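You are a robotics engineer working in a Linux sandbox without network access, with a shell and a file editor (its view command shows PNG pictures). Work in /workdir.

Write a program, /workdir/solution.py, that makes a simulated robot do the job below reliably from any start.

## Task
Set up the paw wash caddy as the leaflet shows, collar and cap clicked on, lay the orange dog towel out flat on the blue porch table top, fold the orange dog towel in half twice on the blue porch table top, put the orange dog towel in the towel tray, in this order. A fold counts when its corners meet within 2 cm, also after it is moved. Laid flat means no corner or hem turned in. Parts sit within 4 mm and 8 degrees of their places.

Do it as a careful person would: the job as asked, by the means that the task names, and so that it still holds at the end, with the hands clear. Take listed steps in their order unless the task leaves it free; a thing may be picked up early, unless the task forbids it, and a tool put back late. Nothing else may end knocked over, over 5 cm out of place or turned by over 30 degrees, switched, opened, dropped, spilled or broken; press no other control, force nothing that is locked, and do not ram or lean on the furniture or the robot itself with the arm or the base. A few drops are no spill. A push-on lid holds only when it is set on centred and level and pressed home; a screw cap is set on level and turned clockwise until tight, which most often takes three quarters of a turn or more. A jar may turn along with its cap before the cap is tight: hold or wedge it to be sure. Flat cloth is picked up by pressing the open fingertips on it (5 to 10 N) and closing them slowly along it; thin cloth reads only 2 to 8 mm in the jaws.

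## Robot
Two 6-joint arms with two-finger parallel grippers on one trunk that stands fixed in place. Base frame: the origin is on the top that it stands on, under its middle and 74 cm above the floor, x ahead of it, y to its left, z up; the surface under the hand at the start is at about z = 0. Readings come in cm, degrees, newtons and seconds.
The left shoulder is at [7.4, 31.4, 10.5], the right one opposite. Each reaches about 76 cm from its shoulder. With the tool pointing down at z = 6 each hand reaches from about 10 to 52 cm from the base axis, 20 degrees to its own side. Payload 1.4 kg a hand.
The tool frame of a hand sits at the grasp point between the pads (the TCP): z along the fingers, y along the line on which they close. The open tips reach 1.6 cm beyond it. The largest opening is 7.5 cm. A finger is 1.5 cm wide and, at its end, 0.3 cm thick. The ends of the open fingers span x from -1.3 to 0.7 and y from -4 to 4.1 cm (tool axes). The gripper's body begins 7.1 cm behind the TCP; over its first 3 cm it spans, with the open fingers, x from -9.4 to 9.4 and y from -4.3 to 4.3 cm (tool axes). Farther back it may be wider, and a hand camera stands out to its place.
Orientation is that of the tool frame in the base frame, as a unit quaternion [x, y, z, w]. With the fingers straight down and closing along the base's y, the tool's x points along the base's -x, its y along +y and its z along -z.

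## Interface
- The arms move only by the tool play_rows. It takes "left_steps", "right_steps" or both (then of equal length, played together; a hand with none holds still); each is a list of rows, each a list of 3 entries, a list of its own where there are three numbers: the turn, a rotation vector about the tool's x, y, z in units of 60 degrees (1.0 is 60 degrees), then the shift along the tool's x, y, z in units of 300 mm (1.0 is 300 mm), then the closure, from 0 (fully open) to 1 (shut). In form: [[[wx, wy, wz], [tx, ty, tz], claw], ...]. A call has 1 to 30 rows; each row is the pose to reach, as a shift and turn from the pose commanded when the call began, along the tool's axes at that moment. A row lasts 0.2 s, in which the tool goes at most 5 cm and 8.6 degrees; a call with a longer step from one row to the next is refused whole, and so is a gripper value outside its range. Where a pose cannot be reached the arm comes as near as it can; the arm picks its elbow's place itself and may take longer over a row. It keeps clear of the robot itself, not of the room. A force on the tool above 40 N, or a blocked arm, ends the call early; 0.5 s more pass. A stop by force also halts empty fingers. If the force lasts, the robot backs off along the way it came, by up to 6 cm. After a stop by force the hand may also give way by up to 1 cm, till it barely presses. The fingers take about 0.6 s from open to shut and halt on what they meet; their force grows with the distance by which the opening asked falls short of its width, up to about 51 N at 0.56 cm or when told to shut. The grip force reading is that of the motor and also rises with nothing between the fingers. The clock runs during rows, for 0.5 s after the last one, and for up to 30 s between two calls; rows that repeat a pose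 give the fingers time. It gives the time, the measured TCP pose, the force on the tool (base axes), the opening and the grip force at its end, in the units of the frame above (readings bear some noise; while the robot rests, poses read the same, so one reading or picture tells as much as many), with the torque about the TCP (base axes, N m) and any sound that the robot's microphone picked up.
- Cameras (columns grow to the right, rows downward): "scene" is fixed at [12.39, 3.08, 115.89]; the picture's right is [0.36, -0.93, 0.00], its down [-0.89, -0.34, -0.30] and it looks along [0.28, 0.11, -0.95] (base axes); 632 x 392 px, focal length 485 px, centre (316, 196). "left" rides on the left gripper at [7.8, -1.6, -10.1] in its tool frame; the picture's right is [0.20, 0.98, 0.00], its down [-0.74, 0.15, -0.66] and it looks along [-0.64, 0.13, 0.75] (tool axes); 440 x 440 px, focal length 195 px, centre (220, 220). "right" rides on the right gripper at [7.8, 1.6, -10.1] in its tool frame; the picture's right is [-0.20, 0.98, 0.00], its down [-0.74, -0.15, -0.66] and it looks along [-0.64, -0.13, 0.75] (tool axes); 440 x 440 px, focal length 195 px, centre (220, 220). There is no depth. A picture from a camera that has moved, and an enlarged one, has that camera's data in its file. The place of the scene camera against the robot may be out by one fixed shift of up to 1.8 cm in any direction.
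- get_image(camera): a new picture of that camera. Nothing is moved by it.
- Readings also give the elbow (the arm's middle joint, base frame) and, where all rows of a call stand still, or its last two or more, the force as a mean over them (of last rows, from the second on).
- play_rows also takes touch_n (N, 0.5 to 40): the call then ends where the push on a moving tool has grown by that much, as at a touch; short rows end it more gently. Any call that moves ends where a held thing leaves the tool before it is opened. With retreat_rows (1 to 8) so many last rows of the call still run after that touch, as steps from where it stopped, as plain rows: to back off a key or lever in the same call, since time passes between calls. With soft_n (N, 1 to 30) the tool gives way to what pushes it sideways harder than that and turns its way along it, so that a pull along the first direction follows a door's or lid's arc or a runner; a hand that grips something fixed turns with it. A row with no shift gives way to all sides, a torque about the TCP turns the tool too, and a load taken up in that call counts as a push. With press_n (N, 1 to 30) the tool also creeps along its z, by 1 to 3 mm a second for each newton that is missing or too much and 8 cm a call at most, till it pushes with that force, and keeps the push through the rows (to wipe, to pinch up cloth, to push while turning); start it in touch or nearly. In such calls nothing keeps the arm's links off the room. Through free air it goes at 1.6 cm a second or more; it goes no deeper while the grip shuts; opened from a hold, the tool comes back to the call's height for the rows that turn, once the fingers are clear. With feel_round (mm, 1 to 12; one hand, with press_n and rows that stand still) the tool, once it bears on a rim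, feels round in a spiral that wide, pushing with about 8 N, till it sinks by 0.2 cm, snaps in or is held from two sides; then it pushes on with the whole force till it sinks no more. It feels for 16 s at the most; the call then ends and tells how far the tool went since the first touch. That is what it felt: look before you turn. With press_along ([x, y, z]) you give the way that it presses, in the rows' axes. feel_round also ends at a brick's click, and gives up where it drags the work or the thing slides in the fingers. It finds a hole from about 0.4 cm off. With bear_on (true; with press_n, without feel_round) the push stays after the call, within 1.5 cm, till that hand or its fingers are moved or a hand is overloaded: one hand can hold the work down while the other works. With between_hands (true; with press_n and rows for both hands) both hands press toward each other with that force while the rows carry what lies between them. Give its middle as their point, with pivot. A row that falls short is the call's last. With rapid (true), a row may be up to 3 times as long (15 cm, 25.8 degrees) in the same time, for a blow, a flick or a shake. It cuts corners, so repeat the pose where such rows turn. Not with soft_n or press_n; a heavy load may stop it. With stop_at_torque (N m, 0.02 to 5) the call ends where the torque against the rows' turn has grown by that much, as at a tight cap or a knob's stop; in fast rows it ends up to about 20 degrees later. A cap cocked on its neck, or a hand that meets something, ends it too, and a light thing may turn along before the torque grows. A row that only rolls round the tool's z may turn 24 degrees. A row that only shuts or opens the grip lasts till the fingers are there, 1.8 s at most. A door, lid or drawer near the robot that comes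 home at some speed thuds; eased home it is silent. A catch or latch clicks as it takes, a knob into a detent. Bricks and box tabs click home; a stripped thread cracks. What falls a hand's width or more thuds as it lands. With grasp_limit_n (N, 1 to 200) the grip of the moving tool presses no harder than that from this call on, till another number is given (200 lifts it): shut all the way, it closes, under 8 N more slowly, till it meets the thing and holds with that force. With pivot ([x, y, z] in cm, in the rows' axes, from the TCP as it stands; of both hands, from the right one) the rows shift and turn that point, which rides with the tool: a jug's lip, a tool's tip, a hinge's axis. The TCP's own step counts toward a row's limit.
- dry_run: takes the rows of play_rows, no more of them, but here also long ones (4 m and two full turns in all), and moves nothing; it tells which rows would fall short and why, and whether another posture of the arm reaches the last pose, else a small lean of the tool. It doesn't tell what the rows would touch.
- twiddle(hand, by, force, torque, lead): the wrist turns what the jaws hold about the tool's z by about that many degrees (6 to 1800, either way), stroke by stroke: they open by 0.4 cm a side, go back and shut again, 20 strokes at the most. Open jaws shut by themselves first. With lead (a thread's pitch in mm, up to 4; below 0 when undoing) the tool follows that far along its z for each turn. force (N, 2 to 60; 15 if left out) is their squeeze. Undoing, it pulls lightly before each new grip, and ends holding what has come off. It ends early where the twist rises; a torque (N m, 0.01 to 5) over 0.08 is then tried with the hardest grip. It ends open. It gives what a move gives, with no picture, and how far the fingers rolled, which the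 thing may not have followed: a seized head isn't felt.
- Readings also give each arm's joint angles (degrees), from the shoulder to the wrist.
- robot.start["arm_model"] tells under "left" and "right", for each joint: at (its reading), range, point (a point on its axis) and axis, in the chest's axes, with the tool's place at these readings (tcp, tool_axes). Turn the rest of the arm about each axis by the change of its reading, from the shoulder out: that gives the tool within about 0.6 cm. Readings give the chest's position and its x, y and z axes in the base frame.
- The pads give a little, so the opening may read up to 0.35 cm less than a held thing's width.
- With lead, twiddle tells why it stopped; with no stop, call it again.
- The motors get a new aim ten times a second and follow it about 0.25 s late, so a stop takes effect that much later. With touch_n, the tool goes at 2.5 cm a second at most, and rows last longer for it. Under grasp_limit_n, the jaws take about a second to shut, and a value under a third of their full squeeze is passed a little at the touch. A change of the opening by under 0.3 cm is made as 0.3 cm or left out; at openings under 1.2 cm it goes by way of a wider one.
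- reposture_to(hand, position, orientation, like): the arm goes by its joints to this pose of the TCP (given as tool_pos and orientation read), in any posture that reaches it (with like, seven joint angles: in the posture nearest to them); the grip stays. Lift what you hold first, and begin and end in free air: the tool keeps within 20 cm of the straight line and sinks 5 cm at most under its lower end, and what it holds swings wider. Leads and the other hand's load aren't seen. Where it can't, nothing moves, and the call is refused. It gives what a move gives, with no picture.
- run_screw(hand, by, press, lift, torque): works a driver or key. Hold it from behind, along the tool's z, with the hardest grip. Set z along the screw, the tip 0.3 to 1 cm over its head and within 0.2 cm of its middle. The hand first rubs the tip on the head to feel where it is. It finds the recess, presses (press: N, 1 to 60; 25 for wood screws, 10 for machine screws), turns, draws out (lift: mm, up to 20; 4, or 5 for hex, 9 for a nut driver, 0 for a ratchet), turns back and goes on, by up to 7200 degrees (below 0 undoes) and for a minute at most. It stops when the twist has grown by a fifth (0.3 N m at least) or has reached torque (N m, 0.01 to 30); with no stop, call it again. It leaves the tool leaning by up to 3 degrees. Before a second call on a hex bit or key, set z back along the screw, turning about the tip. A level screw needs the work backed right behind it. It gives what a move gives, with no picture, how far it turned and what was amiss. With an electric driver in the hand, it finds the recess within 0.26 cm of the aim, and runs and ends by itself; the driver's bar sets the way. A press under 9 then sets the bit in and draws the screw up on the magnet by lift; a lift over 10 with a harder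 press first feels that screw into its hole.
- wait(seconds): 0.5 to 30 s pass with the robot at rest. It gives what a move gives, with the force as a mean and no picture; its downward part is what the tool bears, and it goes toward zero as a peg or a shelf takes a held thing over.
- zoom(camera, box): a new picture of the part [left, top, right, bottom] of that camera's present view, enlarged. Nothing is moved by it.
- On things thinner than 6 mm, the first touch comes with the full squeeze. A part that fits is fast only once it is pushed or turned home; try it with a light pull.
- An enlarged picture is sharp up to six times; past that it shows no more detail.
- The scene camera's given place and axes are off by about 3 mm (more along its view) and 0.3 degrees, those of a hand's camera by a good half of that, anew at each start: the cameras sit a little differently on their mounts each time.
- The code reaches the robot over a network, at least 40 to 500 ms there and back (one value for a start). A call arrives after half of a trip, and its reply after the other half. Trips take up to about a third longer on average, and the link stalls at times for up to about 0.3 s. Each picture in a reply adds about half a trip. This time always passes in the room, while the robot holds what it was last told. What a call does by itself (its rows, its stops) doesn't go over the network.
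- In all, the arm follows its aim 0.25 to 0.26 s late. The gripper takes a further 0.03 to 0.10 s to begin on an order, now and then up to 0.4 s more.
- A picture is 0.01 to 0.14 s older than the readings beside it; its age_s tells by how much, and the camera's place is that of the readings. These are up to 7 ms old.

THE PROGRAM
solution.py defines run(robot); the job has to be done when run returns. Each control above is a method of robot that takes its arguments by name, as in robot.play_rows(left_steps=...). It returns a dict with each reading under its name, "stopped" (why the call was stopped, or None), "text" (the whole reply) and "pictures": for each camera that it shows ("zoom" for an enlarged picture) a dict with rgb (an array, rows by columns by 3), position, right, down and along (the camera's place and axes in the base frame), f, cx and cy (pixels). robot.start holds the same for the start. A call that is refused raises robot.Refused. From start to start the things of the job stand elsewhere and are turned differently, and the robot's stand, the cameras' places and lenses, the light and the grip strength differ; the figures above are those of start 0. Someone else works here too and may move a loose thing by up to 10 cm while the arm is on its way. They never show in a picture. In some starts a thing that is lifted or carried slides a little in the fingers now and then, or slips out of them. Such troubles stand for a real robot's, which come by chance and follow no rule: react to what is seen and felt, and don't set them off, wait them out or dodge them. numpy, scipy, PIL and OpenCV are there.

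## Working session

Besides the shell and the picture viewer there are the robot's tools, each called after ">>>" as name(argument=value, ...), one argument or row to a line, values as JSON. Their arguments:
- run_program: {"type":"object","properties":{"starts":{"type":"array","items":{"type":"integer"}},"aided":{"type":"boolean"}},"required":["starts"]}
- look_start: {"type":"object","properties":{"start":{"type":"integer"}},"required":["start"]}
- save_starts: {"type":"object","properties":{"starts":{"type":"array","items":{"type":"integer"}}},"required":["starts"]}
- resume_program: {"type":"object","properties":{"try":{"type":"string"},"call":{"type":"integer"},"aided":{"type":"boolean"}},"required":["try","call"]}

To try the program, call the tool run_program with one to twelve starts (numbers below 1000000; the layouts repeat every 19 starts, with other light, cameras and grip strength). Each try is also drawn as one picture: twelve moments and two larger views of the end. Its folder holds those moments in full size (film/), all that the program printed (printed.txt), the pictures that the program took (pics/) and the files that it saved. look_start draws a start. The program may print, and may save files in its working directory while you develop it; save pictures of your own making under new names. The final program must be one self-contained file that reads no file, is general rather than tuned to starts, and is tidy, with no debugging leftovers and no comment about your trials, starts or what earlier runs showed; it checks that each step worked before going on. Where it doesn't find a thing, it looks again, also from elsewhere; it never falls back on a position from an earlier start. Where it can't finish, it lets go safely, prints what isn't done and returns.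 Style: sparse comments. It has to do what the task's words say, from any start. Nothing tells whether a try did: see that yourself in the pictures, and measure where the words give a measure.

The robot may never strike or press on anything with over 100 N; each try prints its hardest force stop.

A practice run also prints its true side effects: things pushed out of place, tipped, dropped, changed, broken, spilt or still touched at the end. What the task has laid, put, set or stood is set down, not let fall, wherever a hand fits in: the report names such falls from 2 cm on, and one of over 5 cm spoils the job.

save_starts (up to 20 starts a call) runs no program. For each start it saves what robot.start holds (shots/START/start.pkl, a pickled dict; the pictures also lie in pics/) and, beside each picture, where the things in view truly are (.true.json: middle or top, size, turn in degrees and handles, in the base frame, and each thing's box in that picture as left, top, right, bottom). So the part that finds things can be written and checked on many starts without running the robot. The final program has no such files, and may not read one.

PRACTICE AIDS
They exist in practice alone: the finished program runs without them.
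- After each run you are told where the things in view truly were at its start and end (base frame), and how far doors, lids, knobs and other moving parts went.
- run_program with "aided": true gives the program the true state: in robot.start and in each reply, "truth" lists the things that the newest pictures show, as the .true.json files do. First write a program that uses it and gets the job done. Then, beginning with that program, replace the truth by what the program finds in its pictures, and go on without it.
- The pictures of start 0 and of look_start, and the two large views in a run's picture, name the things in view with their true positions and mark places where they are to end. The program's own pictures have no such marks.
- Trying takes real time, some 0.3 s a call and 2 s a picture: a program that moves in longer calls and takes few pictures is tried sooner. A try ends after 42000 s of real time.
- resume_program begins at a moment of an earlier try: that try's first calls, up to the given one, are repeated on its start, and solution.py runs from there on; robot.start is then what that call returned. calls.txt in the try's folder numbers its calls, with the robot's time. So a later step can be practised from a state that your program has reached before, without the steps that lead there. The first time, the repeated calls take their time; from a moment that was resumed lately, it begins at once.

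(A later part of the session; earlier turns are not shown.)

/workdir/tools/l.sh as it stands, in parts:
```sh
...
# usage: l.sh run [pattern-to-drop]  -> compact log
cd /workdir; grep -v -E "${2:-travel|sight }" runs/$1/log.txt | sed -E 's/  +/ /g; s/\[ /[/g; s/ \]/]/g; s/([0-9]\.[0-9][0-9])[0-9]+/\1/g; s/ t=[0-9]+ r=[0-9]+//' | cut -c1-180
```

>>> run_program(
  starts=[100,101,102,103,104,105,106,107,108,109,110,111],
  aided=true,
)

```text
start 100: the program ran to its end; ended at 905 s after 474 calls; force stops 0; side effects: none; picture: runs/062_start100/film.png
truly, at the start (base frame, cm): paw washer middle [45.1, 16.4, 4.1], turned 170.0 degrees; paw soap middle [25.8, 9.4, 5.0], turned -90.0 degrees; paw balm stick middle [34.1, 25.6, 3.8], turned -173.0 degrees; mud brush middle [22.5, 56.5, 3.5], turned 172.0 degrees; bristle liner middle [36.5, 13.9, 4.5], turned 174.0 degrees; splash collar middle [41.2, 45.6, 1.4], turned -108.0 degrees; balm cap middle [27.9, 33.3, 1.1], turned 99.0 degrees; orange dog towel middle [41.3, 0.7, 2.2], its own corners [[44.5, -2.1, 0.6], [53.6, 2.4, 0.3], [45.4, -0.1, 3.0], [29.4, -13.2, 1.2]], 28% lying open; blue porch table top top [52.5, 0.0, 0.0], turned -180.0 degrees; tray top [35.0, -35.0, 0.4], turned -90.0 degrees; paw wash caddy middle [45.0, 29.5, 1.5], turned -90.0 degrees; towel tray middle [35.0, -35.0, 1.5], turned -90.0 degrees; leaflet middle [69.8, 22.8, 13.3], turned -75.0 degrees
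truly, at the end (base frame, cm): paw washer middle [48.1, 32.8, 4.6], turned -170.0 degrees; paw soap middle [48.9, 25.3, 5.5], turned -50.0 degrees; paw balm stick middle [40.9, 25.0, 4.3], turned 169.0 degrees; mud brush middle [40.3, 32.9, 4.0], turned 119.0 degrees; bristle liner middle [48.2, 32.9, 5.4], turned -151.0 degrees; splash collar middle [48.1, 32.8, 8.9], turned -130.0 degrees; balm cap middle [40.9, 25.0, 7.5], turned 62.0 degrees; orange dog towel middle [36.0, -35.7, 1.6], its own corners [[27.2, -42.3, 2.5], [25.4, -41.0, 1.3], [25.8, -41.9, 1.1], [27.1, -42.6, 0.9]], 27% lying open; blue porch table top top [52.5, 0.0, 0.0], turned -180.0 degrees; tray top [35.0, -35.0, 0.4], turned -90.0 degrees; paw wash caddy middle [45.0, 29.5, 1.5], turned -90.0 degrees; leaflet middle [69.8, 22.8, 13.3], turned -75.0 degrees; towel tray middle [35.0, -35.0, 1.5], turned -90.0 degrees
Fitting the cap goes on after this: the cap does not go in
Spreading the towel goes on after this: the fingers missed the towel
Done: setting up the caddy, laying the towel flat, the first fold, the second fold, putting the towel in the tray

start 101: the program ran to its end; ended at 1174 s after 709 calls; force stops 0; side effects: none; picture: runs/062_start101/film.png
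truly, at the start (base frame, cm): paw washer middle [28.8, 6.8, 4.1], turned 82.0 degrees; paw soap middle [32.3, 22.9, 5.0], turned -176.0 degrees; paw balm stick middle [28.1, 36.0, 3.8], turned -41.0 degrees; mud brush middle [37.9, 56.8, 3.5], turned 138.0 degrees; bristle liner middle [44.8, 17.1, 4.5], turned 93.0 degrees; splash collar middle [31.0, 44.6, 1.4], turned -93.0 degrees; balm cap middle [44.1, 45.2, 1.1], turned 156.0 degrees; orange dog towel middle [43.7, -0.2, 2.2], its own corners [[48.7, -1.5, 0.3], [53.8, 6.9, 0.3], [49.3, 1.4, 2.0], [39.4, -17.4, 0.4]], 28% lying open; blue porch table top top [57.5, 0.0, 0.0], turned -180.0 degrees; tray top [40.0, -35.0, 0.4], turned -90.0 degrees; towel tray middle [40.0, -35.0, 1.5], turned -90.0 degrees; paw wash caddy middle [50.0, 29.5, 1.5], turned -90.0 degrees
truly, at the end (base frame, cm): paw washer middle [53.1, 32.9, 4.6], turned 132.0 degrees; paw soap middle [54.1, 25.2, 5.5], turned -167.0 degrees; paw balm stick middle [46.1, 25.1, 4.3], turned -75.0 degrees; mud brush middle [45.2, 32.7, 4.0], turned 103.0 degrees; bristle liner middle [53.2, 33.0, 5.4], turned 106.0 degrees; splash collar middle [53.1, 32.9, 8.9], turned -119.0 degrees; balm cap middle [46.1, 25.1, 7.5], turned 128.0 degrees; orange dog towel middle [41.2, -35.0, 1.6], its own corners [[30.3, -40.2, 1.4], [32.2, -41.8, 2.9], [31.8, -40.3, 0.7], [30.6, -41.3, 1.0]], 26% lying open; blue porch table top top [57.5, 0.0, 0.0], turned -180.0 degrees; tray top [40.0, -35.0, 0.4], turned -90.0 degrees; paw wash caddy middle [50.0, 29.5, 1.5], turned -90.0 degrees; towel tray middle [40.0, -35.0, 1.5], turned -90.0 degrees
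Folding the towel begins again after this: the corners of the first fold do not meet
Folding the towel begins again after this: the corners of the second fold do not meet
Done: setting up the caddy, laying the towel flat, the first fold, the second fold, putting the towel in the tray

start 102: the program ran to its end; ended at 1437 s after 742 calls; force stops 0; side effects: none; picture: runs/062_start102/film.png
truly, at the start (base frame, cm): paw washer middle [37.5, 13.5, 4.1], turned -61.0 degrees; paw soap middle [29.3, 29.3, 5.0], turned -107.0 degrees; paw balm stick middle [23.2, 35.7, 3.8], turned -153.0 degrees; mud brush middle [51.0, 46.2, 3.5], turned 173.0 degrees; bristle liner middle [29.8, 17.1, 4.5], turned -91.0 degrees; splash collar middle [29.0, 43.2, 1.4], turned 119.0 degrees; balm cap middle [36.3, 27.1, 1.1], turned 67.0 degrees; orange dog towel middle [39.3, 2.3, 2.3], its own corners [[41.1, -0.6, 0.3], [51.2, 4.8, 0.3], [43.4, 2.4, 4.2], [28.6, -11.6, 1.8]], 26% lying open; blue porch table top top [57.5, 0.0, 0.0], turned -180.0 degrees; tray top [40.0, -35.0, 0.4], turned -90.0 degrees; towel tray middle [40.0, -35.0, 1.5], turned -90.0 degrees; paw wash caddy middle [50.0, 29.5, 1.5], turned -90.0 degrees
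truly, at the end (base frame, cm): paw washer middle [53.1, 32.7, 4.6], turned -2.0 degrees; paw soap middle [54.2, 25.2, 5.5], turned -129.0 degrees; paw balm stick middle [46.1, 25.0, 4.3], turned 140.0 degrees; mud brush middle [45.3, 32.7, 4.0], turned 157.0 degrees; bristle liner middle [53.1, 32.7, 5.4], turned -57.0 degrees; splash collar middle [53.1, 32.7, 8.9], turned 102.0 degrees; balm cap middle [46.1, 25.0, 7.5], turned 66.0 degrees; orange dog towel middle [40.8, -35.9, 2.0], its own corners [[29.6, -37.5, 1.8], [31.0, -41.6, 0.7], [30.6, -41.0, 1.7], [32.1, -41.9, 3.0]], 25% lying open; blue porch table top top [57.5, 0.0, 0.0], turned -180.0 degrees; tray top [40.0, -35.0, 0.4], turned -90.0 degrees; towel tray middle [40.0, -35.0, 1.5], turned -90.0 degrees; paw wash caddy middle [50.0, 29.5, 1.5], turned -90.0 degrees
Spreading the towel goes on after this: the fingers missed the towel
Spreading the towel goes on after this: the fingers missed the towel
Folding the towel begins again after this: the corners of the first fold do not meet
Folding the towel begins again after this: the fingers missed the towel
Folding the towel begins again after this: the corners of the second fold do not meet
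Spreading the towel goes on after this: the fingers missed the towel
Folding the towel begins again after this: the fingers missed the towel
Folding the towel begins again after this: the fingers missed the towel
Folding the towel begins again after this: the fingers missed the towel
Folding the towel begins again after this: the fingers missed the towel
Done: setting up the caddy, laying the towel flat, the first fold, the second fold, putting the towel in the tray

start 103: the program ran to its end; ended at 2603 s after 1384 calls; force stops 0; side effects: none; picture: runs/062_start103/film.png
truly, at the start (base frame, cm): paw washer middle [29.6, 36.6, 4.1], turned 116.0 degrees; paw soap middle [26.7, 13.5, 5.0], turned -80.0 degrees; paw balm stick middle [53.1, 17.7, 3.8], turned 39.0 degrees; mud brush middle [54.9, 43.9, 3.5], turned 88.0 degrees; bristle liner middle [32.2, 25.1, 4.5], turned 146.0 degrees; splash collar middle [46.8, 47.0, 1.4], turned -30.0 degrees; balm cap middle [34.8, 51.2, 1.1], turned 0.0 degrees; orange dog towel middle [40.7, -4.8, 2.3], its own corners [[45.6, -6.3, 0.3], [50.5, 3.1, 0.3], [45.6, -3.2, 4.6], [35.5, -21.3, 1.9]], 26% lying open; blue porch table top top [57.5, 0.0, 0.0], turned -180.0 degrees; tray top [40.0, -35.0, 0.4], turned -90.0 degrees; towel tray middle [40.0, -35.0, 1.5], turned -90.0 degrees; paw wash caddy middle [50.0, 29.5, 1.5], turned -90.0 degrees
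truly, at the end (base frame, cm): paw washer middle [53.2, 32.9, 4.6], turned 109.0 degrees; paw soap middle [54.0, 25.3, 5.5], turned -47.0 degrees; paw balm stick middle [46.0, 25.3, 4.3], turned 30.0 degrees; mud brush middle [45.3, 32.9, 4.0], turned 74.0 degrees; bristle liner middle [53.3, 32.9, 5.4], turned 161.0 degrees; splash collar middle [53.2, 32.9, 8.9], turned -19.0 degrees; balm cap middle [46.0, 25.3, 7.5], turned -43.0 degrees; orange dog towel middle [40.8, -35.8, 1.6], its own corners [[30.8, -42.2, 0.7], [30.2, -41.4, 1.4], [29.7, -40.4, 1.6], [32.1, -42.4, 2.5]], 27% lying open; blue porch table top top [57.5, 0.0, 0.0], turned -180.0 degrees; tray top [40.0, -35.1, 0.4], turned -90.0 degrees; paw wash caddy middle [50.0, 29.5, 1.5], turned -90.0 degrees; towel tray middle [40.0, -35.1, 1.5], turned -90.0 degrees
Fitting the cap goes on after this: the cap does not go in
Folding the towel begins again after this: the towel slipped out of the fingers
Folding the towel begins again after this: the corners of the second fold do not meet
Spreading the towel goes on after this: the fingers missed the towel
Spreading the towel goes on after this: the fingers missed the towel
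Spreading the towel goes on after this: the fingers missed the towel
Spreading the towel goes on after this: the fingers missed the towel
Spreading the towel goes on after this: the fingers missed the towel
Folding the towel begins again after this: the corners of the first fold do not meet
Spreading the towel goes on after this: the fingers missed the towel
Folding the towel begins again after this: the corners of the second fold do not meet
Folding the towel begins again after this: the corners of the first fold do not meet
Folding the towel begins again after this: the corners of the second fold do not meet
Spreading the towel goes on after this: the fingers missed the towel
Spreading the towel goes on after this: the fingers missed the towel
Spreading the towel goes on after this: the towel slipped out of the fingers
Spreading the towel goes on after this: the fingers missed the towel
Spreading the towel goes on after this: the fingers missed the towel
Done: setting up the caddy, laying the towel flat, the first fold, the second fold, putting the towel in the tray

start 104: the program ran to its end; ended at 549 s after 270 calls; force stops 0; side effects: none; picture: runs/062_start104/film.png
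truly, at the start (base frame, cm): paw washer middle [26.9, 17.6, 4.1], turned 14.0 degrees; paw soap middle [30.8, 28.3, 5.0], turned -26.0 degrees; paw balm stick middle [27.2, 35.5, 3.8], turned -86.0 degrees; mud brush middle [35.9, 49.8, 3.5], turned 65.0 degrees; bristle liner middle [33.9, 37.1, 4.5], turned 29.0 degrees; splash collar middle [41.3, 14.7, 1.4], turned -109.0 degrees; balm cap middle [36.0, 55.3, 1.1], turned 32.0 degrees; orange dog towel middle [45.0, -5.2, 2.2], its own corners [[49.2, -7.7, 0.3], [55.3, 0.5, 0.3], [50.0, -4.5, 4.6], [37.1, -21.6, 1.5]], 28% lying open; blue porch table top top [57.5, 0.0, 0.0], turned -180.0 degrees; tray top [40.0, -35.0, 0.4], turned -90.0 degrees; towel tray middle [40.0, -35.0, 1.5], turned -90.0 degrees; paw wash caddy middle [50.0, 29.5, 1.5], turned -90.0 degrees
truly, at the end (base frame, cm): paw soap middle [30.8, 28.3, 5.0], turned -26.0 degrees; mud brush middle [35.9, 49.8, 3.5], turned 65.0 degrees; splash collar middle [44.0, 20.2, 3.1], turned 41.0 degrees; balm cap middle [36.0, 55.3, 1.1], turned 32.0 degrees; orange dog towel middle [45.0, -5.2, 2.2], its own corners [[49.2, -7.7, 0.3], [55.3, 0.5, 0.3], [50.0, -4.5, 4.6], [37.1, -21.6, 1.5]], 28% lying open; blue porch table top top [57.5, 0.0, 0.0], turned -180.0 degrees; tray top [40.0, -35.0, 0.4], turned -90.0 degrees; paw wash caddy middle [50.0, 29.5, 1.5], turned -90.0 degrees; towel tray middle [40.0, -35.0, 1.5], turned -90.0 degrees; leaflet middle [77.7, 19.6, 13.3], turned -91.0 degrees
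Fitting the collar goes on after this: the left hand was stopped on its way: stopped in row 5 (left hand): the held thing left the tool; the commanded pose is now the measured one
Fitting the collar goes on after this: a part was moved
Fitting the collar goes on after this: a part was moved
Fitting the collar goes on after this: a part was moved
Fitting the collar goes on after this: a part was moved
Fitting the collar goes on after this: a part was moved
Fitting the collar goes on after this: a part was moved
Stopped: a part was moved
Not done: setting up the caddy, laying the towel flat, the first fold, the second fold, putting the towel in the tray

start 105: the program ran to its end; ended at 2921 s after 1509 calls; force stops 0; side effects: none; picture: runs/062_start105/film.png
truly, at the start (base frame, cm): paw washer middle [32.6, 27.6, 4.1], turned -110.0 degrees; paw soap middle [30.5, 18.6, 5.0], turned -151.0 degrees; paw balm stick middle [43.9, 9.7, 3.8], turned 4.0 degrees; mud brush middle [23.3, 20.6, 3.5], turned 19.0 degrees; bristle liner middle [31.7, 37.0, 4.5], turned 178.0 degrees; splash collar middle [43.8, 45.5, 1.4], turned -131.0 degrees; balm cap middle [28.9, 42.9, 1.1], turned -38.0 degrees; orange dog towel middle [46.2, 2.2, 2.3], its own corners [[49.8, 0.7, 0.3], [54.5, 10.8, 0.3], [49.2, 4.8, 5.5], [42.4, -12.4, 0.3]], 25% lying open; tray top [40.0, -35.0, 0.4], turned -90.0 degrees; towel tray middle [40.0, -35.0, 1.5], turned -90.0 degrees; paw wash caddy middle [50.0, 29.5, 1.5], turned -90.0 degrees; leaflet middle [74.1, 32.7, 13.3], turned -99.0 degrees
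truly, at the end (base frame, cm): paw washer middle [53.3, 32.9, 4.6], turned -99.0 degrees; paw soap middle [54.3, 25.1, 5.5], turned -111.0 degrees; paw balm stick middle [46.3, 25.0, 4.3], turned -60.0 degrees; mud brush middle [45.5, 32.7, 4.0], turned 23.0 degrees; bristle liner middle [53.4, 32.8, 5.4], turned 170.0 degrees; splash collar middle [53.3, 32.9, 8.9], turned -149.0 degrees; balm cap middle [46.3, 25.0, 7.5], turned -74.0 degrees; orange dog towel middle [39.8, -1.1, 0.3], its own corners [[26.6, 19.9, 0.3], [53.2, 19.0, 0.4], [52.7, -22.2, 0.5], [25.7, -20.8, 0.7]], 99% lying open; blue porch table top top [57.5, 0.0, 0.0], turned -180.0 degrees; tray top [40.0, -35.0, 0.4], turned -90.0 degrees; towel tray middle [40.0, -35.0, 1.5], turned -90.0 degrees; paw wash caddy middle [50.2, 29.5, 1.5], turned -90.0 degrees
Fitting the balm goes on after this: a part was moved
Spreading the towel goes on after this: the towel slipped out of the fingers
Spreading the towel goes on after this: the fingers missed the towel
Spreading the towel goes on after this: the fingers missed the towel
Spreading the towel goes on after this: the fingers missed the towel
Spreading the towel goes on after this: the fingers missed the towel
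Spreading the towel goes on after this: the fingers missed the towel
Folding the towel begins again after this: the fingers missed the towel
Folding the towel begins again after this: the fingers missed the towel
Folding the towel begins again after this: the corners of the first fold do not meet
Folding the towel begins again after this: the corners of the first fold do not meet
Spreading the towel goes on after this: the fingers missed the towel
Folding the towel begins again after this: the fingers missed the towel
Folding the towel begins again after this: the towel slipped out of the fingers
Spreading the towel goes on after this: the fingers missed the towel
Folding the towel begins again after this: the corners of the first fold do not meet
Folding the towel begins again after this: the fingers missed the towel
Spreading the towel goes on after this: the fingers missed the towel
Folding the towel begins again after this: the fingers missed the towel
Folding the towel begins again after this: the fingers missed the towel
Stopped: the towel did not stay folded
Not done: the first fold, the second fold, putting the towel in the tray

start 106: the program ran to its end; ended at 494 s after 299 calls; force stops 0; side effects: none; picture: runs/062_start106/film.png
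truly, at the start (base frame, cm): paw washer middle [41.4, 15.8, 4.1], turned -104.0 degrees; paw soap middle [28.0, 37.0, 5.0], turned -48.0 degrees; paw balm stick middle [30.8, 8.4, 3.8], turned -162.0 degrees; mud brush middle [30.3, 44.5, 3.5], turned 147.0 degrees; bristle liner middle [24.3, 27.3, 4.5], turned -81.0 degrees; splash collar middle [50.2, 50.4, 1.4], turned -28.0 degrees; balm cap middle [26.8, 19.2, 1.1], turned 136.0 degrees; orange dog towel middle [48.2, -3.1, 2.2], its own corners [[52.0, -6.0, 0.3], [58.7, 4.5, 0.3], [52.3, -2.2, 3.8], [43.6, -17.4, 0.3]], 27% lying open; blue porch table top top [57.5, 0.0, 0.0], turned -180.0 degrees; tray top [40.0, -35.0, 0.4], turned -90.0 degrees; towel tray middle [40.0, -35.0, 1.5], turned -90.0 degrees; paw wash caddy middle [50.0, 29.5, 1.5], turned -90.0 degrees
truly, at the end (base frame, cm): paw washer middle [53.2, 32.8, 4.6], turned -99.0 degrees; paw soap middle [24.3, 38.9, 1.9], turned 101.0 degrees; paw balm stick middle [30.8, 8.4, 3.8], turned -162.0 degrees; mud brush middle [30.3, 44.5, 3.5], turned 147.0 degrees; bristle liner middle [53.3, 32.9, 5.4], turned -109.0 degrees; splash collar middle [53.2, 32.8, 8.9], turned -49.0 degrees; balm cap middle [26.8, 19.2, 1.1], turned 136.0 degrees; orange dog towel middle [48.2, -3.1, 2.2], its own corners [[52.0, -6.0, 0.3], [58.7, 4.5, 0.3], [52.3, -2.2, 3.8], [43.6, -17.4, 0.3]], 27% lying open; tray top [40.0, -35.0, 0.4], turned -90.0 degrees; towel tray middle [40.0, -35.0, 1.5], turned -90.0 degrees; paw wash caddy middle [50.0, 29.5, 1.5], turned -90.0 degrees
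Fitting the washer goes on after this: a part was moved
Fitting the soap goes on after this: the left hand was stopped on its way: stopped in row 8 (left hand): the held thing left the tool; the commanded pose is now the measured one
Fitting the soap goes on after this: the soap lies out of reach
Fitting the soap goes on after this: the soap lies out of reach
Fitting the soap goes on after this: the soap lies out of reach
Fitting the soap goes on after this: the soap lies out of reach
Fitting the soap goes on after this: the soap lies out of reach
Fitting the soap goes on after this: the soap lies out of reach
Stopped: the soap lies out of reach
Not done: setting up the caddy, laying the towel flat, the first fold, the second fold, putting the towel in the tray

start 107: the program ran to its end; ended at 1958 s after 1134 calls; force stops 0; side effects: none; picture: runs/062_start107/film.png
truly, at the start (base frame, cm): paw washer middle [32.3, 5.9, 4.1], turned 176.0 degrees; paw soap middle [25.3, 29.3, 5.0], turned 2.0 degrees; paw balm stick middle [34.9, 15.8, 3.8], turned -2.0 degrees; mud brush middle [31.0, 33.1, 3.5], turned 152.0 degrees; bristle liner middle [37.9, 29.0, 4.5], turned -98.0 degrees; splash collar middle [44.6, 49.1, 1.4], turned -167.0 degrees; balm cap middle [35.0, 52.1, 1.1], turned 51.0 degrees; orange dog towel middle [42.3, -0.8, 2.2], its own corners [[48.3, -0.3, 0.3], [51.7, 8.2, 0.3], [46.1, 0.0, 6.0], [32.0, -15.2, 2.3]], 26% lying open; blue porch table top top [57.5, 0.0, 0.0], turned -180.0 degrees; tray top [40.0, -35.0, 0.4], turned -90.0 degrees; towel tray middle [40.0, -35.0, 1.5], turned -90.0 degrees; paw wash caddy middle [50.0, 29.5, 1.5], turned -90.0 degrees
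truly, at the end (base frame, cm): paw washer middle [53.3, 32.8, 4.6], turned -136.0 degrees; paw soap middle [54.2, 25.2, 5.5], turned -51.0 degrees; paw balm stick middle [46.1, 25.3, 4.3], turned 18.0 degrees; mud brush middle [45.4, 32.8, 4.0], turned 139.0 degrees; bristle liner middle [53.3, 32.8, 5.4], turned -113.0 degrees; splash collar middle [53.3, 32.8, 8.9], turned 171.0 degrees; balm cap middle [46.1, 25.3, 7.5], turned 6.0 degrees; orange dog towel middle [41.0, -35.7, 1.6], its own corners [[29.7, -40.4, 1.5], [31.7, -41.8, 3.3], [31.2, -40.6, 0.7], [30.4, -41.7, 1.3]], 27% lying open; blue porch table top top [57.5, 0.0, 0.0], turned -180.0 degrees; tray top [40.0, -35.0, 0.4], turned -90.0 degrees; paw wash caddy middle [50.1, 29.5, 1.5], turned -90.0 degrees; towel tray middle [40.0, -35.0, 1.5], turned -90.0 degrees; leaflet middle [70.9, 18.2, 13.3], turned -88.0 degrees
Fitting the cap goes on after this: the cap does not go in
Fitting the cap goes on after this: the cap does not go in
Fitting the cap goes on after this: the cap does not go in
Spreading the towel goes on after this: the fingers missed the towel
Spreading the towel goes on after this: the fingers missed the towel
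Spreading the towel goes on after this: the fingers missed the towel
Folding the towel begins again after this: the corners of the first fold do not meet
Spreading the towel goes on after this: the fingers missed the towel
Folding the towel begins again after this: the fingers missed the towel
Folding the towel begins again after this: the fingers missed the towel
Folding the towel begins again after this: the corners of the first fold do not meet
Folding the towel begins again after this: the corners of the first fold do not meet
Spreading the towel goes on after this: the fingers missed the towel
Spreading the towel goes on after this: the fingers missed the towel
Folding the towel begins again after this: the corners of the first fold do not meet
Spreading the towel goes on after this: the fingers missed the towel
Spreading the towel goes on after this: the fingers missed the towel
Folding the towel begins again after this: the towel slipped out of the fingers
Spreading the towel goes on after this: the fingers missed the towel
Folding the towel begins again after this: the towel slipped out of the fingers
Spreading the towel goes on after this: the fingers missed the towel
Folding the towel begins again after this: the fingers missed the towel
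Done: setting up the caddy, laying the towel flat, the first fold, the second fold, putting the towel in the tray

start 108: the program ran to its end; ended at 3266 s after 1514 calls; force stops 0; side effects: none; picture: runs/062_start108/film.png
truly, at the start (base frame, cm): paw washer middle [35.0, 18.2, 4.1], turned -166.0 degrees; paw soap middle [34.2, 9.9, 5.0], turned 145.0 degrees; paw balm stick middle [25.1, 20.5, 3.8], turned -127.0 degrees; mud brush middle [39.0, 36.3, 3.5], turned 163.0 degrees; bristle liner middle [32.5, 31.2, 4.5], turned 99.0 degrees; splash collar middle [31.5, 44.2, 1.4], turned -4.0 degrees; balm cap middle [32.3, 52.9, 1.1], turned -130.0 degrees; orange dog towel middle [40.1, -4.9, 2.1], its own corners [[45.3, -5.2, 0.3], [49.5, 2.1, 0.3], [46.1, -5.8, 2.7], [35.3, -22.7, 0.3]], 29% lying open; blue porch table top top [57.5, 0.0, 0.0], turned -180.0 degrees; tray top [40.0, -35.0, 0.4], turned -90.0 degrees; towel tray middle [40.0, -35.0, 1.5], turned -90.0 degrees; paw wash caddy middle [50.0, 29.5, 1.5], turned -90.0 degrees
truly, at the end (base frame, cm): paw washer middle [53.2, 32.7, 4.6], turned -99.0 degrees; paw soap middle [54.3, 25.1, 5.5], turned 175.0 degrees; paw balm stick middle [46.4, 25.0, 4.3], turned -125.0 degrees; mud brush middle [45.5, 32.8, 4.0], turned 157.0 degrees; bristle liner middle [53.4, 32.7, 5.4], turned 108.0 degrees; splash collar middle [53.2, 32.7, 8.9], turned -30.0 degrees; balm cap middle [46.4, 25.0, 7.5], turned -178.0 degrees; orange dog towel middle [39.1, -1.9, 0.3], its own corners [[52.2, -22.9, 0.5], [25.6, -22.1, 0.4], [25.8, 18.9, 0.3], [52.7, 18.7, 0.3]], 98% lying open; blue porch table top top [57.5, 0.0, 0.0], turned -180.0 degrees; tray top [40.0, -35.0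, 0.4], turned -90.0 degrees; towel tray middle [40.0, -35.0, 1.5], turned -90.0 degrees; paw wash caddy middle [50.2, 29.5, 1.5], turned -90.0 degrees
Fitting the liner goes on after this: the left hand was stopped on its way: stopped in row 1 (left hand): the held thing left the tool; the commanded pose is now the measured one
Fitting the liner goes on after this: the liner lies out of reach
Spreading the towel goes on after this: the fingers missed the towel
Spreading the towel goes on after this: the towel slipped out of the fingers
Folding the towel begins again after this: the towel slipped out of the fingers
Folding the towel begins again after this: the corners of the first fold do not meet
Spreading the towel goes on after this: the fingers missed the towel
Spreading the towel goes on after this: the fingers missed the towel
Folding the towel begins again after this: the towel slipped out of the fingers
Folding the towel begins again after this: the corners of the first fold do not meet
Folding the towel begins again after this: the fingers missed the towel
Folding the towel begins again after this: the fingers missed the towel
Folding the towel begins again after this: the fingers missed the towel
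Folding the towel begins again after this: the corners of the second fold do not meet
Spreading the towel goes on after this: the fingers missed the towel
Spreading the towel goes on after this: the fingers missed the towel
Spreading the towel goes on after this: the fingers missed the towel
Spreading the towel goes on after this: the towel slipped out of the fingers
Spreading the towel goes on after this: the fingers missed the towel
Spreading the towel goes on after this: the fingers missed the towel
Spreading the towel goes on after this: the fingers missed the towel
Folding the towel begins again after this: the fingers missed the towel
Folding the towel begins again after this: the fingers missed the towel
Stopped: the towel did not stay folded
Not done: the first fold, the second fold, putting the towel in the tray

start 109: the program ran to its end; ended at 828 s after 516 calls; force stops 0; side effects: none; picture: runs/062_start109/film.png
truly, at the start (base frame, cm): paw washer middle [35.6, 12.6, 4.1], turned 131.0 degrees; paw soap middle [24.9, 20.2, 5.0], turned 24.0 degrees; paw balm stick middle [31.7, 34.7, 3.8], turned 56.0 degrees; mud brush middle [27.9, 42.5, 3.5], turned 9.0 degrees; bristle liner middle [31.2, 25.2, 4.5], turned -180.0 degrees; splash collar middle [38.6, 48.0, 1.4], turned 14.0 degrees; balm cap middle [36.8, 21.0, 1.1], turned -3.0 degrees; orange dog towel middle [40.8, -1.5, 2.4], its own corners [[45.6, -3.1, 0.3], [50.4, 7.3, 0.3], [44.4, 0.3, 6.7], [34.9, -17.8, 2.0]], 24% lying open; blue porch table top top [57.5, 0.0, 0.0], turned -180.0 degrees; tray top [40.0, -35.0, 0.4], turned -90.0 degrees; towel tray middle [40.0, -35.0, 1.5], turned -90.0 degrees; paw wash caddy middle [50.0, 29.5, 1.5], turned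 -90.0 degrees
truly, at the end (base frame, cm): paw washer middle [53.4, 32.8, 4.6], turned 156.0 degrees; paw soap middle [54.5, 25.2, 5.5], turned 16.0 degrees; paw balm stick middle [46.2, 25.1, 4.3], turned 41.0 degrees; mud brush middle [45.6, 32.6, 4.0], turned -27.0 degrees; bristle liner middle [53.4, 32.8, 5.4], turned 176.0 degrees; splash collar middle [53.4, 32.8, 8.9], turned 29.0 degrees; balm cap middle [46.2, 25.1, 7.5], turned 7.0 degrees; orange dog towel middle [41.4, -35.9, 1.8], its own corners [[31.3, -42.2, 1.3], [31.5, -41.8, 2.5], [32.4, -41.4, 0.7], [30.7, -40.6, 0.7]], 27% lying open; blue porch table top top [57.5, 0.0, 0.0], turned -180.0 degrees; tray top [40.0, -35.0, 0.4], turned -90.0 degrees; paw wash caddy middle [50.3, 29.5, 1.5], turned -89.0 degrees; towel tray middle [40.0, -35.0, 1.5], turned -90.0 degrees
Fitting the cap goes on after this: the cap does not go in
Done: setting up the caddy, laying the towel flat, the first fold, the second fold, putting the towel in the tray

start 110: the program ran to its end; ended at 1679 s after 865 calls; force stops 0; side effects: none; picture: runs/062_start110/film.png
truly, at the start (base frame, cm): paw washer middle [45.7, 15.4, 4.1], turned -65.0 degrees; paw soap middle [27.4, 25.9, 5.0], turned -28.0 degrees; paw balm stick middle [31.8, 35.3, 3.8], turned -84.0 degrees; mud brush middle [36.7, 50.0, 3.5], turned -19.0 degrees; bristle liner middle [37.2, 35.2, 4.5], turned -96.0 degrees; splash collar middle [27.7, 50.8, 1.4], turned 16.0 degrees; balm cap middle [33.3, 18.8, 1.1], turned 70.0 degrees; orange dog towel middle [45.4, -6.2, 2.0], its own corners [[48.1, -9.2, 0.3], [58.0, -3.4, 0.3], [50.1, -19.7, 0.3], [29.3, -14.8, 0.5]], 38% lying open; blue porch table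 top top [57.5, 0.0, 0.0], turned -180.0 degrees; tray top [40.0, -35.0, 0.4], turned -90.0 degrees; towel tray middle [40.0, -35.0, 1.5], turned -90.0 degrees; paw wash caddy middle [50.0, 29.5, 1.5], turned -90.0 degrees
truly, at the end (base frame, cm): paw washer middle [53.2, 32.9, 4.6], turned -39.0 degrees; paw soap middle [54.2, 25.4, 5.5], turned -53.0 degrees; paw balm stick middle [46.0, 25.3, 4.3], turned -103.0 degrees; mud brush middle [45.4, 32.8, 4.0], turned -48.0 degrees; bristle liner middle [53.2, 32.9, 5.4], turned -102.0 degrees; splash collar middle [53.2, 32.9, 8.9], turned 6.0 degrees; balm cap middle [46.0, 25.3, 7.5], turned 85.0 degrees; orange dog towel middle [37.0, -0.5, 0.7], its own corners [[22.7, 18.7, 0.6], [44.2, 21.0, 1.2], [49.0, -19.4, 0.3], [26.4, -21.8, 0.3]], 87% lying open; blue porch table top top [57.5, 0.0, 0.0], turned -180.0 degrees; tray top [40.0, -35.0, 0.4], turned -90.0 degrees; towel tray middle [40.0, -35.0, 1.5], turned -90.0 degrees; paw wash caddy middle [50.1, 29.5, 1.5], turned -89.0 degrees
Fitting the liner goes on after this: the liner does not go all the way in
Fitting the cap goes on after this: the cap does not go in
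Spreading the towel goes on after this: the fingers missed the towel
Spreading the towel goes on after this: the fingers missed the towel
Spreading the towel goes on after this: the fingers missed the towel
Spreading the towel goes on after this: the fingers missed the towel
Spreading the towel goes on after this: the fingers missed the towel
Spreading the towel goes on after this: the fingers missed the towel
Spreading the towel goes on after this: the towel slipped out of the fingers
Spreading the towel goes on after this: the fingers missed the towel
Stopped: the towel does not lie flat
Not done: laying the towel flat, the first fold, the second fold, putting the towel in the tray

start 111: the program ran to its end; ended at 896 s after 592 calls; force stops 0; side effects: none; picture: runs/062_start111/film.png
truly, at the start (base frame, cm): paw washer middle [30.3, 20.0, 4.1], turned 67.0 degrees; paw soap middle [27.6, 36.8, 5.0], turned -40.0 degrees; paw balm stick middle [37.8, 28.5, 3.8], turned -23.0 degrees; mud brush middle [31.1, 53.1, 3.5], turned -59.0 degrees; bristle liner middle [37.7, 34.7, 4.5], turned -111.0 degrees; splash collar middle [45.2, 48.1, 1.4], turned -128.0 degrees; balm cap middle [27.7, 43.5, 1.1], turned -32.0 degrees; orange dog towel middle [36.2, -3.3, 2.3], its own corners [[39.1, -7.5, 0.3], [49.7, -2.4, 0.3], [40.7, -5.4, 5.9], [19.2, -12.7, 0.3]], 27% lying open; blue porch table top top [57.5, 0.0, 0.0], turned -180.0 degrees; tray top [40.0, -35.0, 0.4], turned -90.0 degrees; towel tray middle [40.0, -35.0, 1.5], turned -90.0 degrees; paw wash caddy middle [50.0, 29.5, 1.5], turned -90.0 degrees
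truly, at the end (base frame, cm): paw washer middle [53.3, 32.6, 4.6], turned 90.0 degrees; paw soap middle [54.3, 25.3, 5.5], turned -81.0 degrees; paw balm stick middle [46.1, 25.1, 4.3], turned -26.0 degrees; mud brush middle [45.5, 32.7, 4.0], turned -97.0 degrees; bristle liner middle [53.2, 32.6, 5.4], turned -146.0 degrees; splash collar middle [53.3, 32.6, 8.9], turned -149.0 degrees; balm cap middle [24.9, 55.9, 1.1], turned -11.0 degrees; orange dog towel middle [36.2, -3.3, 2.3], its own corners [[39.1, -7.5, 0.3], [49.7, -2.4, 0.3], [40.7, -5.4, 5.9], [19.2, -12.7, 0.3]], 27% lying open; blue porch table top top [57.5, 0.0, 0.0], turned -180.0 degrees; tray top [40.0, -35.0, 0.4], turned -90.0 degrees; towel tray middle [40.0, -35.0, 1.5], turned -90.0 degrees; paw wash caddy middle [50.2, 29.5, 1.5], turned -89.0 degrees
Fitting the cap goes on after this: the cap does not go in
Fitting the cap goes on after this: the cap does not go in
Fitting the cap goes on after this: the cap does not go in
Fitting the cap goes on after this: the cap does not go in
Fitting the cap goes on after this: the cap does not go in
Fitting the cap goes on after this: the cap does not go in
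Fitting the cap goes on after this: the cap does not go in
Stopped: the cap does not go in
Not done: setting up the caddy, laying the towel flat, the first fold, the second fold, putting the towel in the tray
```

```bash
cd /workdir
ls runs | tail -12; for s in 100 101 102 103 105 107 108 109; do echo "== $s"; grep -hE "true\?|A-B|TOWEL (half|quarter|tray)|FAILED the (fing|towel|corn)" runs/062_start$s/log.txt | grep -vE "TOWEL" | grep -E "true|A-B" | sed -E 's/  +/ /g; s/\[ /[/g; s/ \]/]/g; s/ t=[0-9]+ r=[0-9]+//' | cut -c1-170; done
```

```text
062_start100
062_start101
062_start102
062_start103
062_start104
062_start105
062_start106
062_start107
062_start108
062_start109
062_start110
062_start111
== 100
[423] A-B [0.1 0.3] D-C [0. 0.3]
[423] true? 2 [0.45 0.01] [-0.74 0.38] beyond 0.83 ledge 0.45
[448] A-B [0.6 2.3] D-C [-0.1 0.3] B-C [-0.8 -0.9] A-D [-0.1 1.1] max 2.38
[448] true? 4 [-0.23 -0.64] beyond 0.68 ledge 1.8
[474] A-B [1.8 -1.3] D-C [1.3 -0.7] B-C [-0.4 0.9] A-D [0.1 0.3] max 2.33
== 101
[471] A-B [1.6 -0.2] D-C [1.8 -0.5]
[471] true? 2 [1.52 -0.93] [2.24 1.1] beyond 2.5 ledge 0.6
[536] A-B [-0.4 0.7] D-C [1.3 0.5]
[536] true? 2 [0.13 -0.42] [-0.67 0.52] beyond 0.85 ledge 0.45
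[561] A-B [0.6 2.3] D-C [0.7 0.5] B-C [-0.4 -1.] A-D [-0.5 0.8] max 2.38
[561] true? 4 [0.26 -1.52] beyond 1.54 ledge 2.46
[658] A-B [-0.4 -0.8] D-C [-0.1 -0.9]
[658] true? 2 [-0.08 -0.34] [-0.05 -0.43] beyond 0.43 ledge 0.99
[683] A-B [-0.2 -1.9] D-C [0.1 -0.8] B-C [-0.2 0.2] A-D [-0.5 -0.9] max 1.91
[683] true? 4 [-0.68 -1.44] beyond 1.6 ledge 2.1
[709] A-B [-1.9 1.6] D-C [-1.2 -1.] B-C [0.4 -1.5] A-D [-0.3 1.1] max 2.48
== 102
[424] A-B [-0.3 1.1] D-C [-0.1 0.5]
[424] true? 2 [-0.11 0.1] [1.1 0.89] beyond 1.42 ledge 1.05
[491] A-B [-0.5 -0.2] D-C [-0.2 -0.1]
[491] true? 2 [-0.56 0.39] [-0.25 0.9] beyond 0.93 ledge 1.05
[516] A-B [-0.4 -2.2] D-C [-0.1 0.1] B-C [-0.6 1.3] A-D [-0.9 -1.] max 2.24
[516] true? 4 [0.1 -1.05] beyond 1.06 ledge 3.27
[690] A-B [0.1 -0.1] D-C [0.1 0.7]
[690] true? 2 [1.64 -0.18] [0.23 0.53] beyond 1.65 ledge 0.9
[716] A-B [0.1 -0.1] D-C [-0.5 1.5] B-C [0.3 0.3] A-D [0.9 -1.3] max 1.58
[716] true? 4 [-0.71 0.36] beyond 0.8 ledge 2.07
[742] A-B [-1.4 4.1] D-C [1.5 -0.9] B-C [0.4 -0.6] A-D [-2.5 4.4] max 5.06
== 103
[487] A-B [-0.4 -0.7] D-C [0. -0.2]
[487] true? 2 [-1.03 -0.62] [-0.91 0.52] beyond 1.2 ledge 1.2
[513] A-B [0.9 -1.5] D-C [0. -0.3] B-C [-0.2 0.9] A-D [0.7 -0.3] max 1.75
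[513] true? 4 [0.65 -0.63] beyond 0.9 ledge 2.85
[666] A-B [0.2 -0.6] D-C [0.6 -0.6]
[666] true? 2 [2.79 -0.68] [0.4 1.52] beyond 2.87 ledge 0.45
[729] A-B [0.1 0.8] D-C [-0.5 -0.2]
[729] true? 2 [0.18 -0.75] [-0.94 -0.22] beyond 0.96 ledge 0.48
[755] A-B [0. 0.7] D-C [-0.3 2.1] B-C [0.3 1.3] A-D [0.6 -0.1] max 2.12
[755] true? 4 [-0.2 -1.29] beyond 1.31 ledge 3.72
[877] A-B [0.8 -0.9] D-C [0.3 -0.6]
[877] true? 2 [1.94 -0.79] [-0.36 0.28] beyond 2.1 ledge 0.75
[972] A-B [-1.1 -0.6] D-C [-0.4 -0.8]
[972] true? 2 [-0.93 -0.4] [-0.18 -0.27] beyond 1.01 ledge 1.05
[997] A-B [-1.1 -3.7] D-C [-0.1 -0.8] B-C [0. -0.1] A-D [-1. -3.] max 3.96
[1333] A-B [0.6 0.7] D-C [0.2 0.5]
[1333] true? 2 [0.13 -0.52] [0.03 0.21] beyond 0.53 ledge 0.9
[1358] A-B [0.4 0.5] D-C [0.8 2.3] B-C [0.8 1.] A-D [0.4 -0.8] max 2.44
[1358] true? 4 [0.28 -1.34] beyond 1.37 ledge 2.7
[1384] A-B [0.6 -0.8] D-C [2.4 -2.] B-C [0.5 -1.] A-D [-1.3 0.2] max 3.12
== 105
[722] A-B [-2.4 0.9] D-C [-0.5 0.7]
[964] A-B [-0.5 -0.7] D-C [-0.3 -0.5]
[1346] A-B [-0.7 -0.6] D-C [-0.1 -0.7]
== 107
[559] A-B [-0.1 0.8] D-C [0. 0.3]
[559] true? 2 [0.27 -0.09] [0.7 1.23] beyond 1.41 ledge 0.6
[668] A-B [1.4 -0.9] D-C [0.9 -0.2]
[668] true? 2 [1.4 -0.28] [2.12 0.35] beyond 2.15 ledge 1.05
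[733] A-B [-0.4 1.1] D-C [0.2 0.4]
[733] true? 2 [0.39 0.08] [1.14 1.18] beyond 1.64 ledge 0.6
[823] A-B [2. -1.] D-C [-0.1 -0.7]
[823] true? 2 [2.2 -0.44] [-1.18 -0.59] beyond 2.24 ledge 1.05
[1083] A-B [-0.1 -0.8] D-C [-0.2 -0.6]
[1083] true? 2 [1.75 -1.06] [-0.4 -1.] beyond 2.04 ledge 1.14
[1108] A-B [0. -2.] D-C [0. -0.6] B-C [-0.9 0.] A-D [-0.9 -1.4] max 2.19
[1108] true? 4 [-0.71 -1.1] beyond 1.31 ledge 2.55
[1134] A-B [-2. 1.4] D-C [-0.8 -1.1] B-C [0.5 -1.2] A-D [-0.7 1.3] max 2.44
== 108
[668] A-B [-0.2 -0.6] D-C [0.1 -0.8]
[668] true? 2 [1.25 -1.05] [-1.35 0.28] beyond 1.64 ledge 0.96
[882] A-B [-0.6 -0.9] D-C [-0.2 -0.5]
[882] true? 2 [-1.08 -0.24] [-0.63 0.6] beyond 1.1 ledge 2.1
[1098] A-B [1.8 -1.1] D-C [0.1 -0.7]
[1098] true? 2 [0.55 -0.91] [0.29 0.18] beyond 1.06 ledge 0.6
[1123] A-B [1.6 -1.] D-C [0.3 -0.7] B-C [-0.3 0.1] A-D [1. -0.2] max 1.89
[1123] true? 4 [0.76 0.27] beyond 0.81 ledge 4.68
== 109
[464] A-B [0.3 -1.1] D-C [-0.3 -0.6]
[464] true? 2 [-0.26 0.01] [-0.94 -0.15] beyond 0.96 ledge 1.2
[490] A-B [1.1 -1.] D-C [-0.3 -0.7] B-C [-0.4 0.3] A-D [1. 0.] max 1.49
[490] true? 4 [1.01 0.08] beyond 1.01 ledge 1.5
[516] A-B [-0.2 -0.4] D-C [-1.7 0.8] B-C [-0.9 -0.4] A-D [0.6 -1.6] max 1.88
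```

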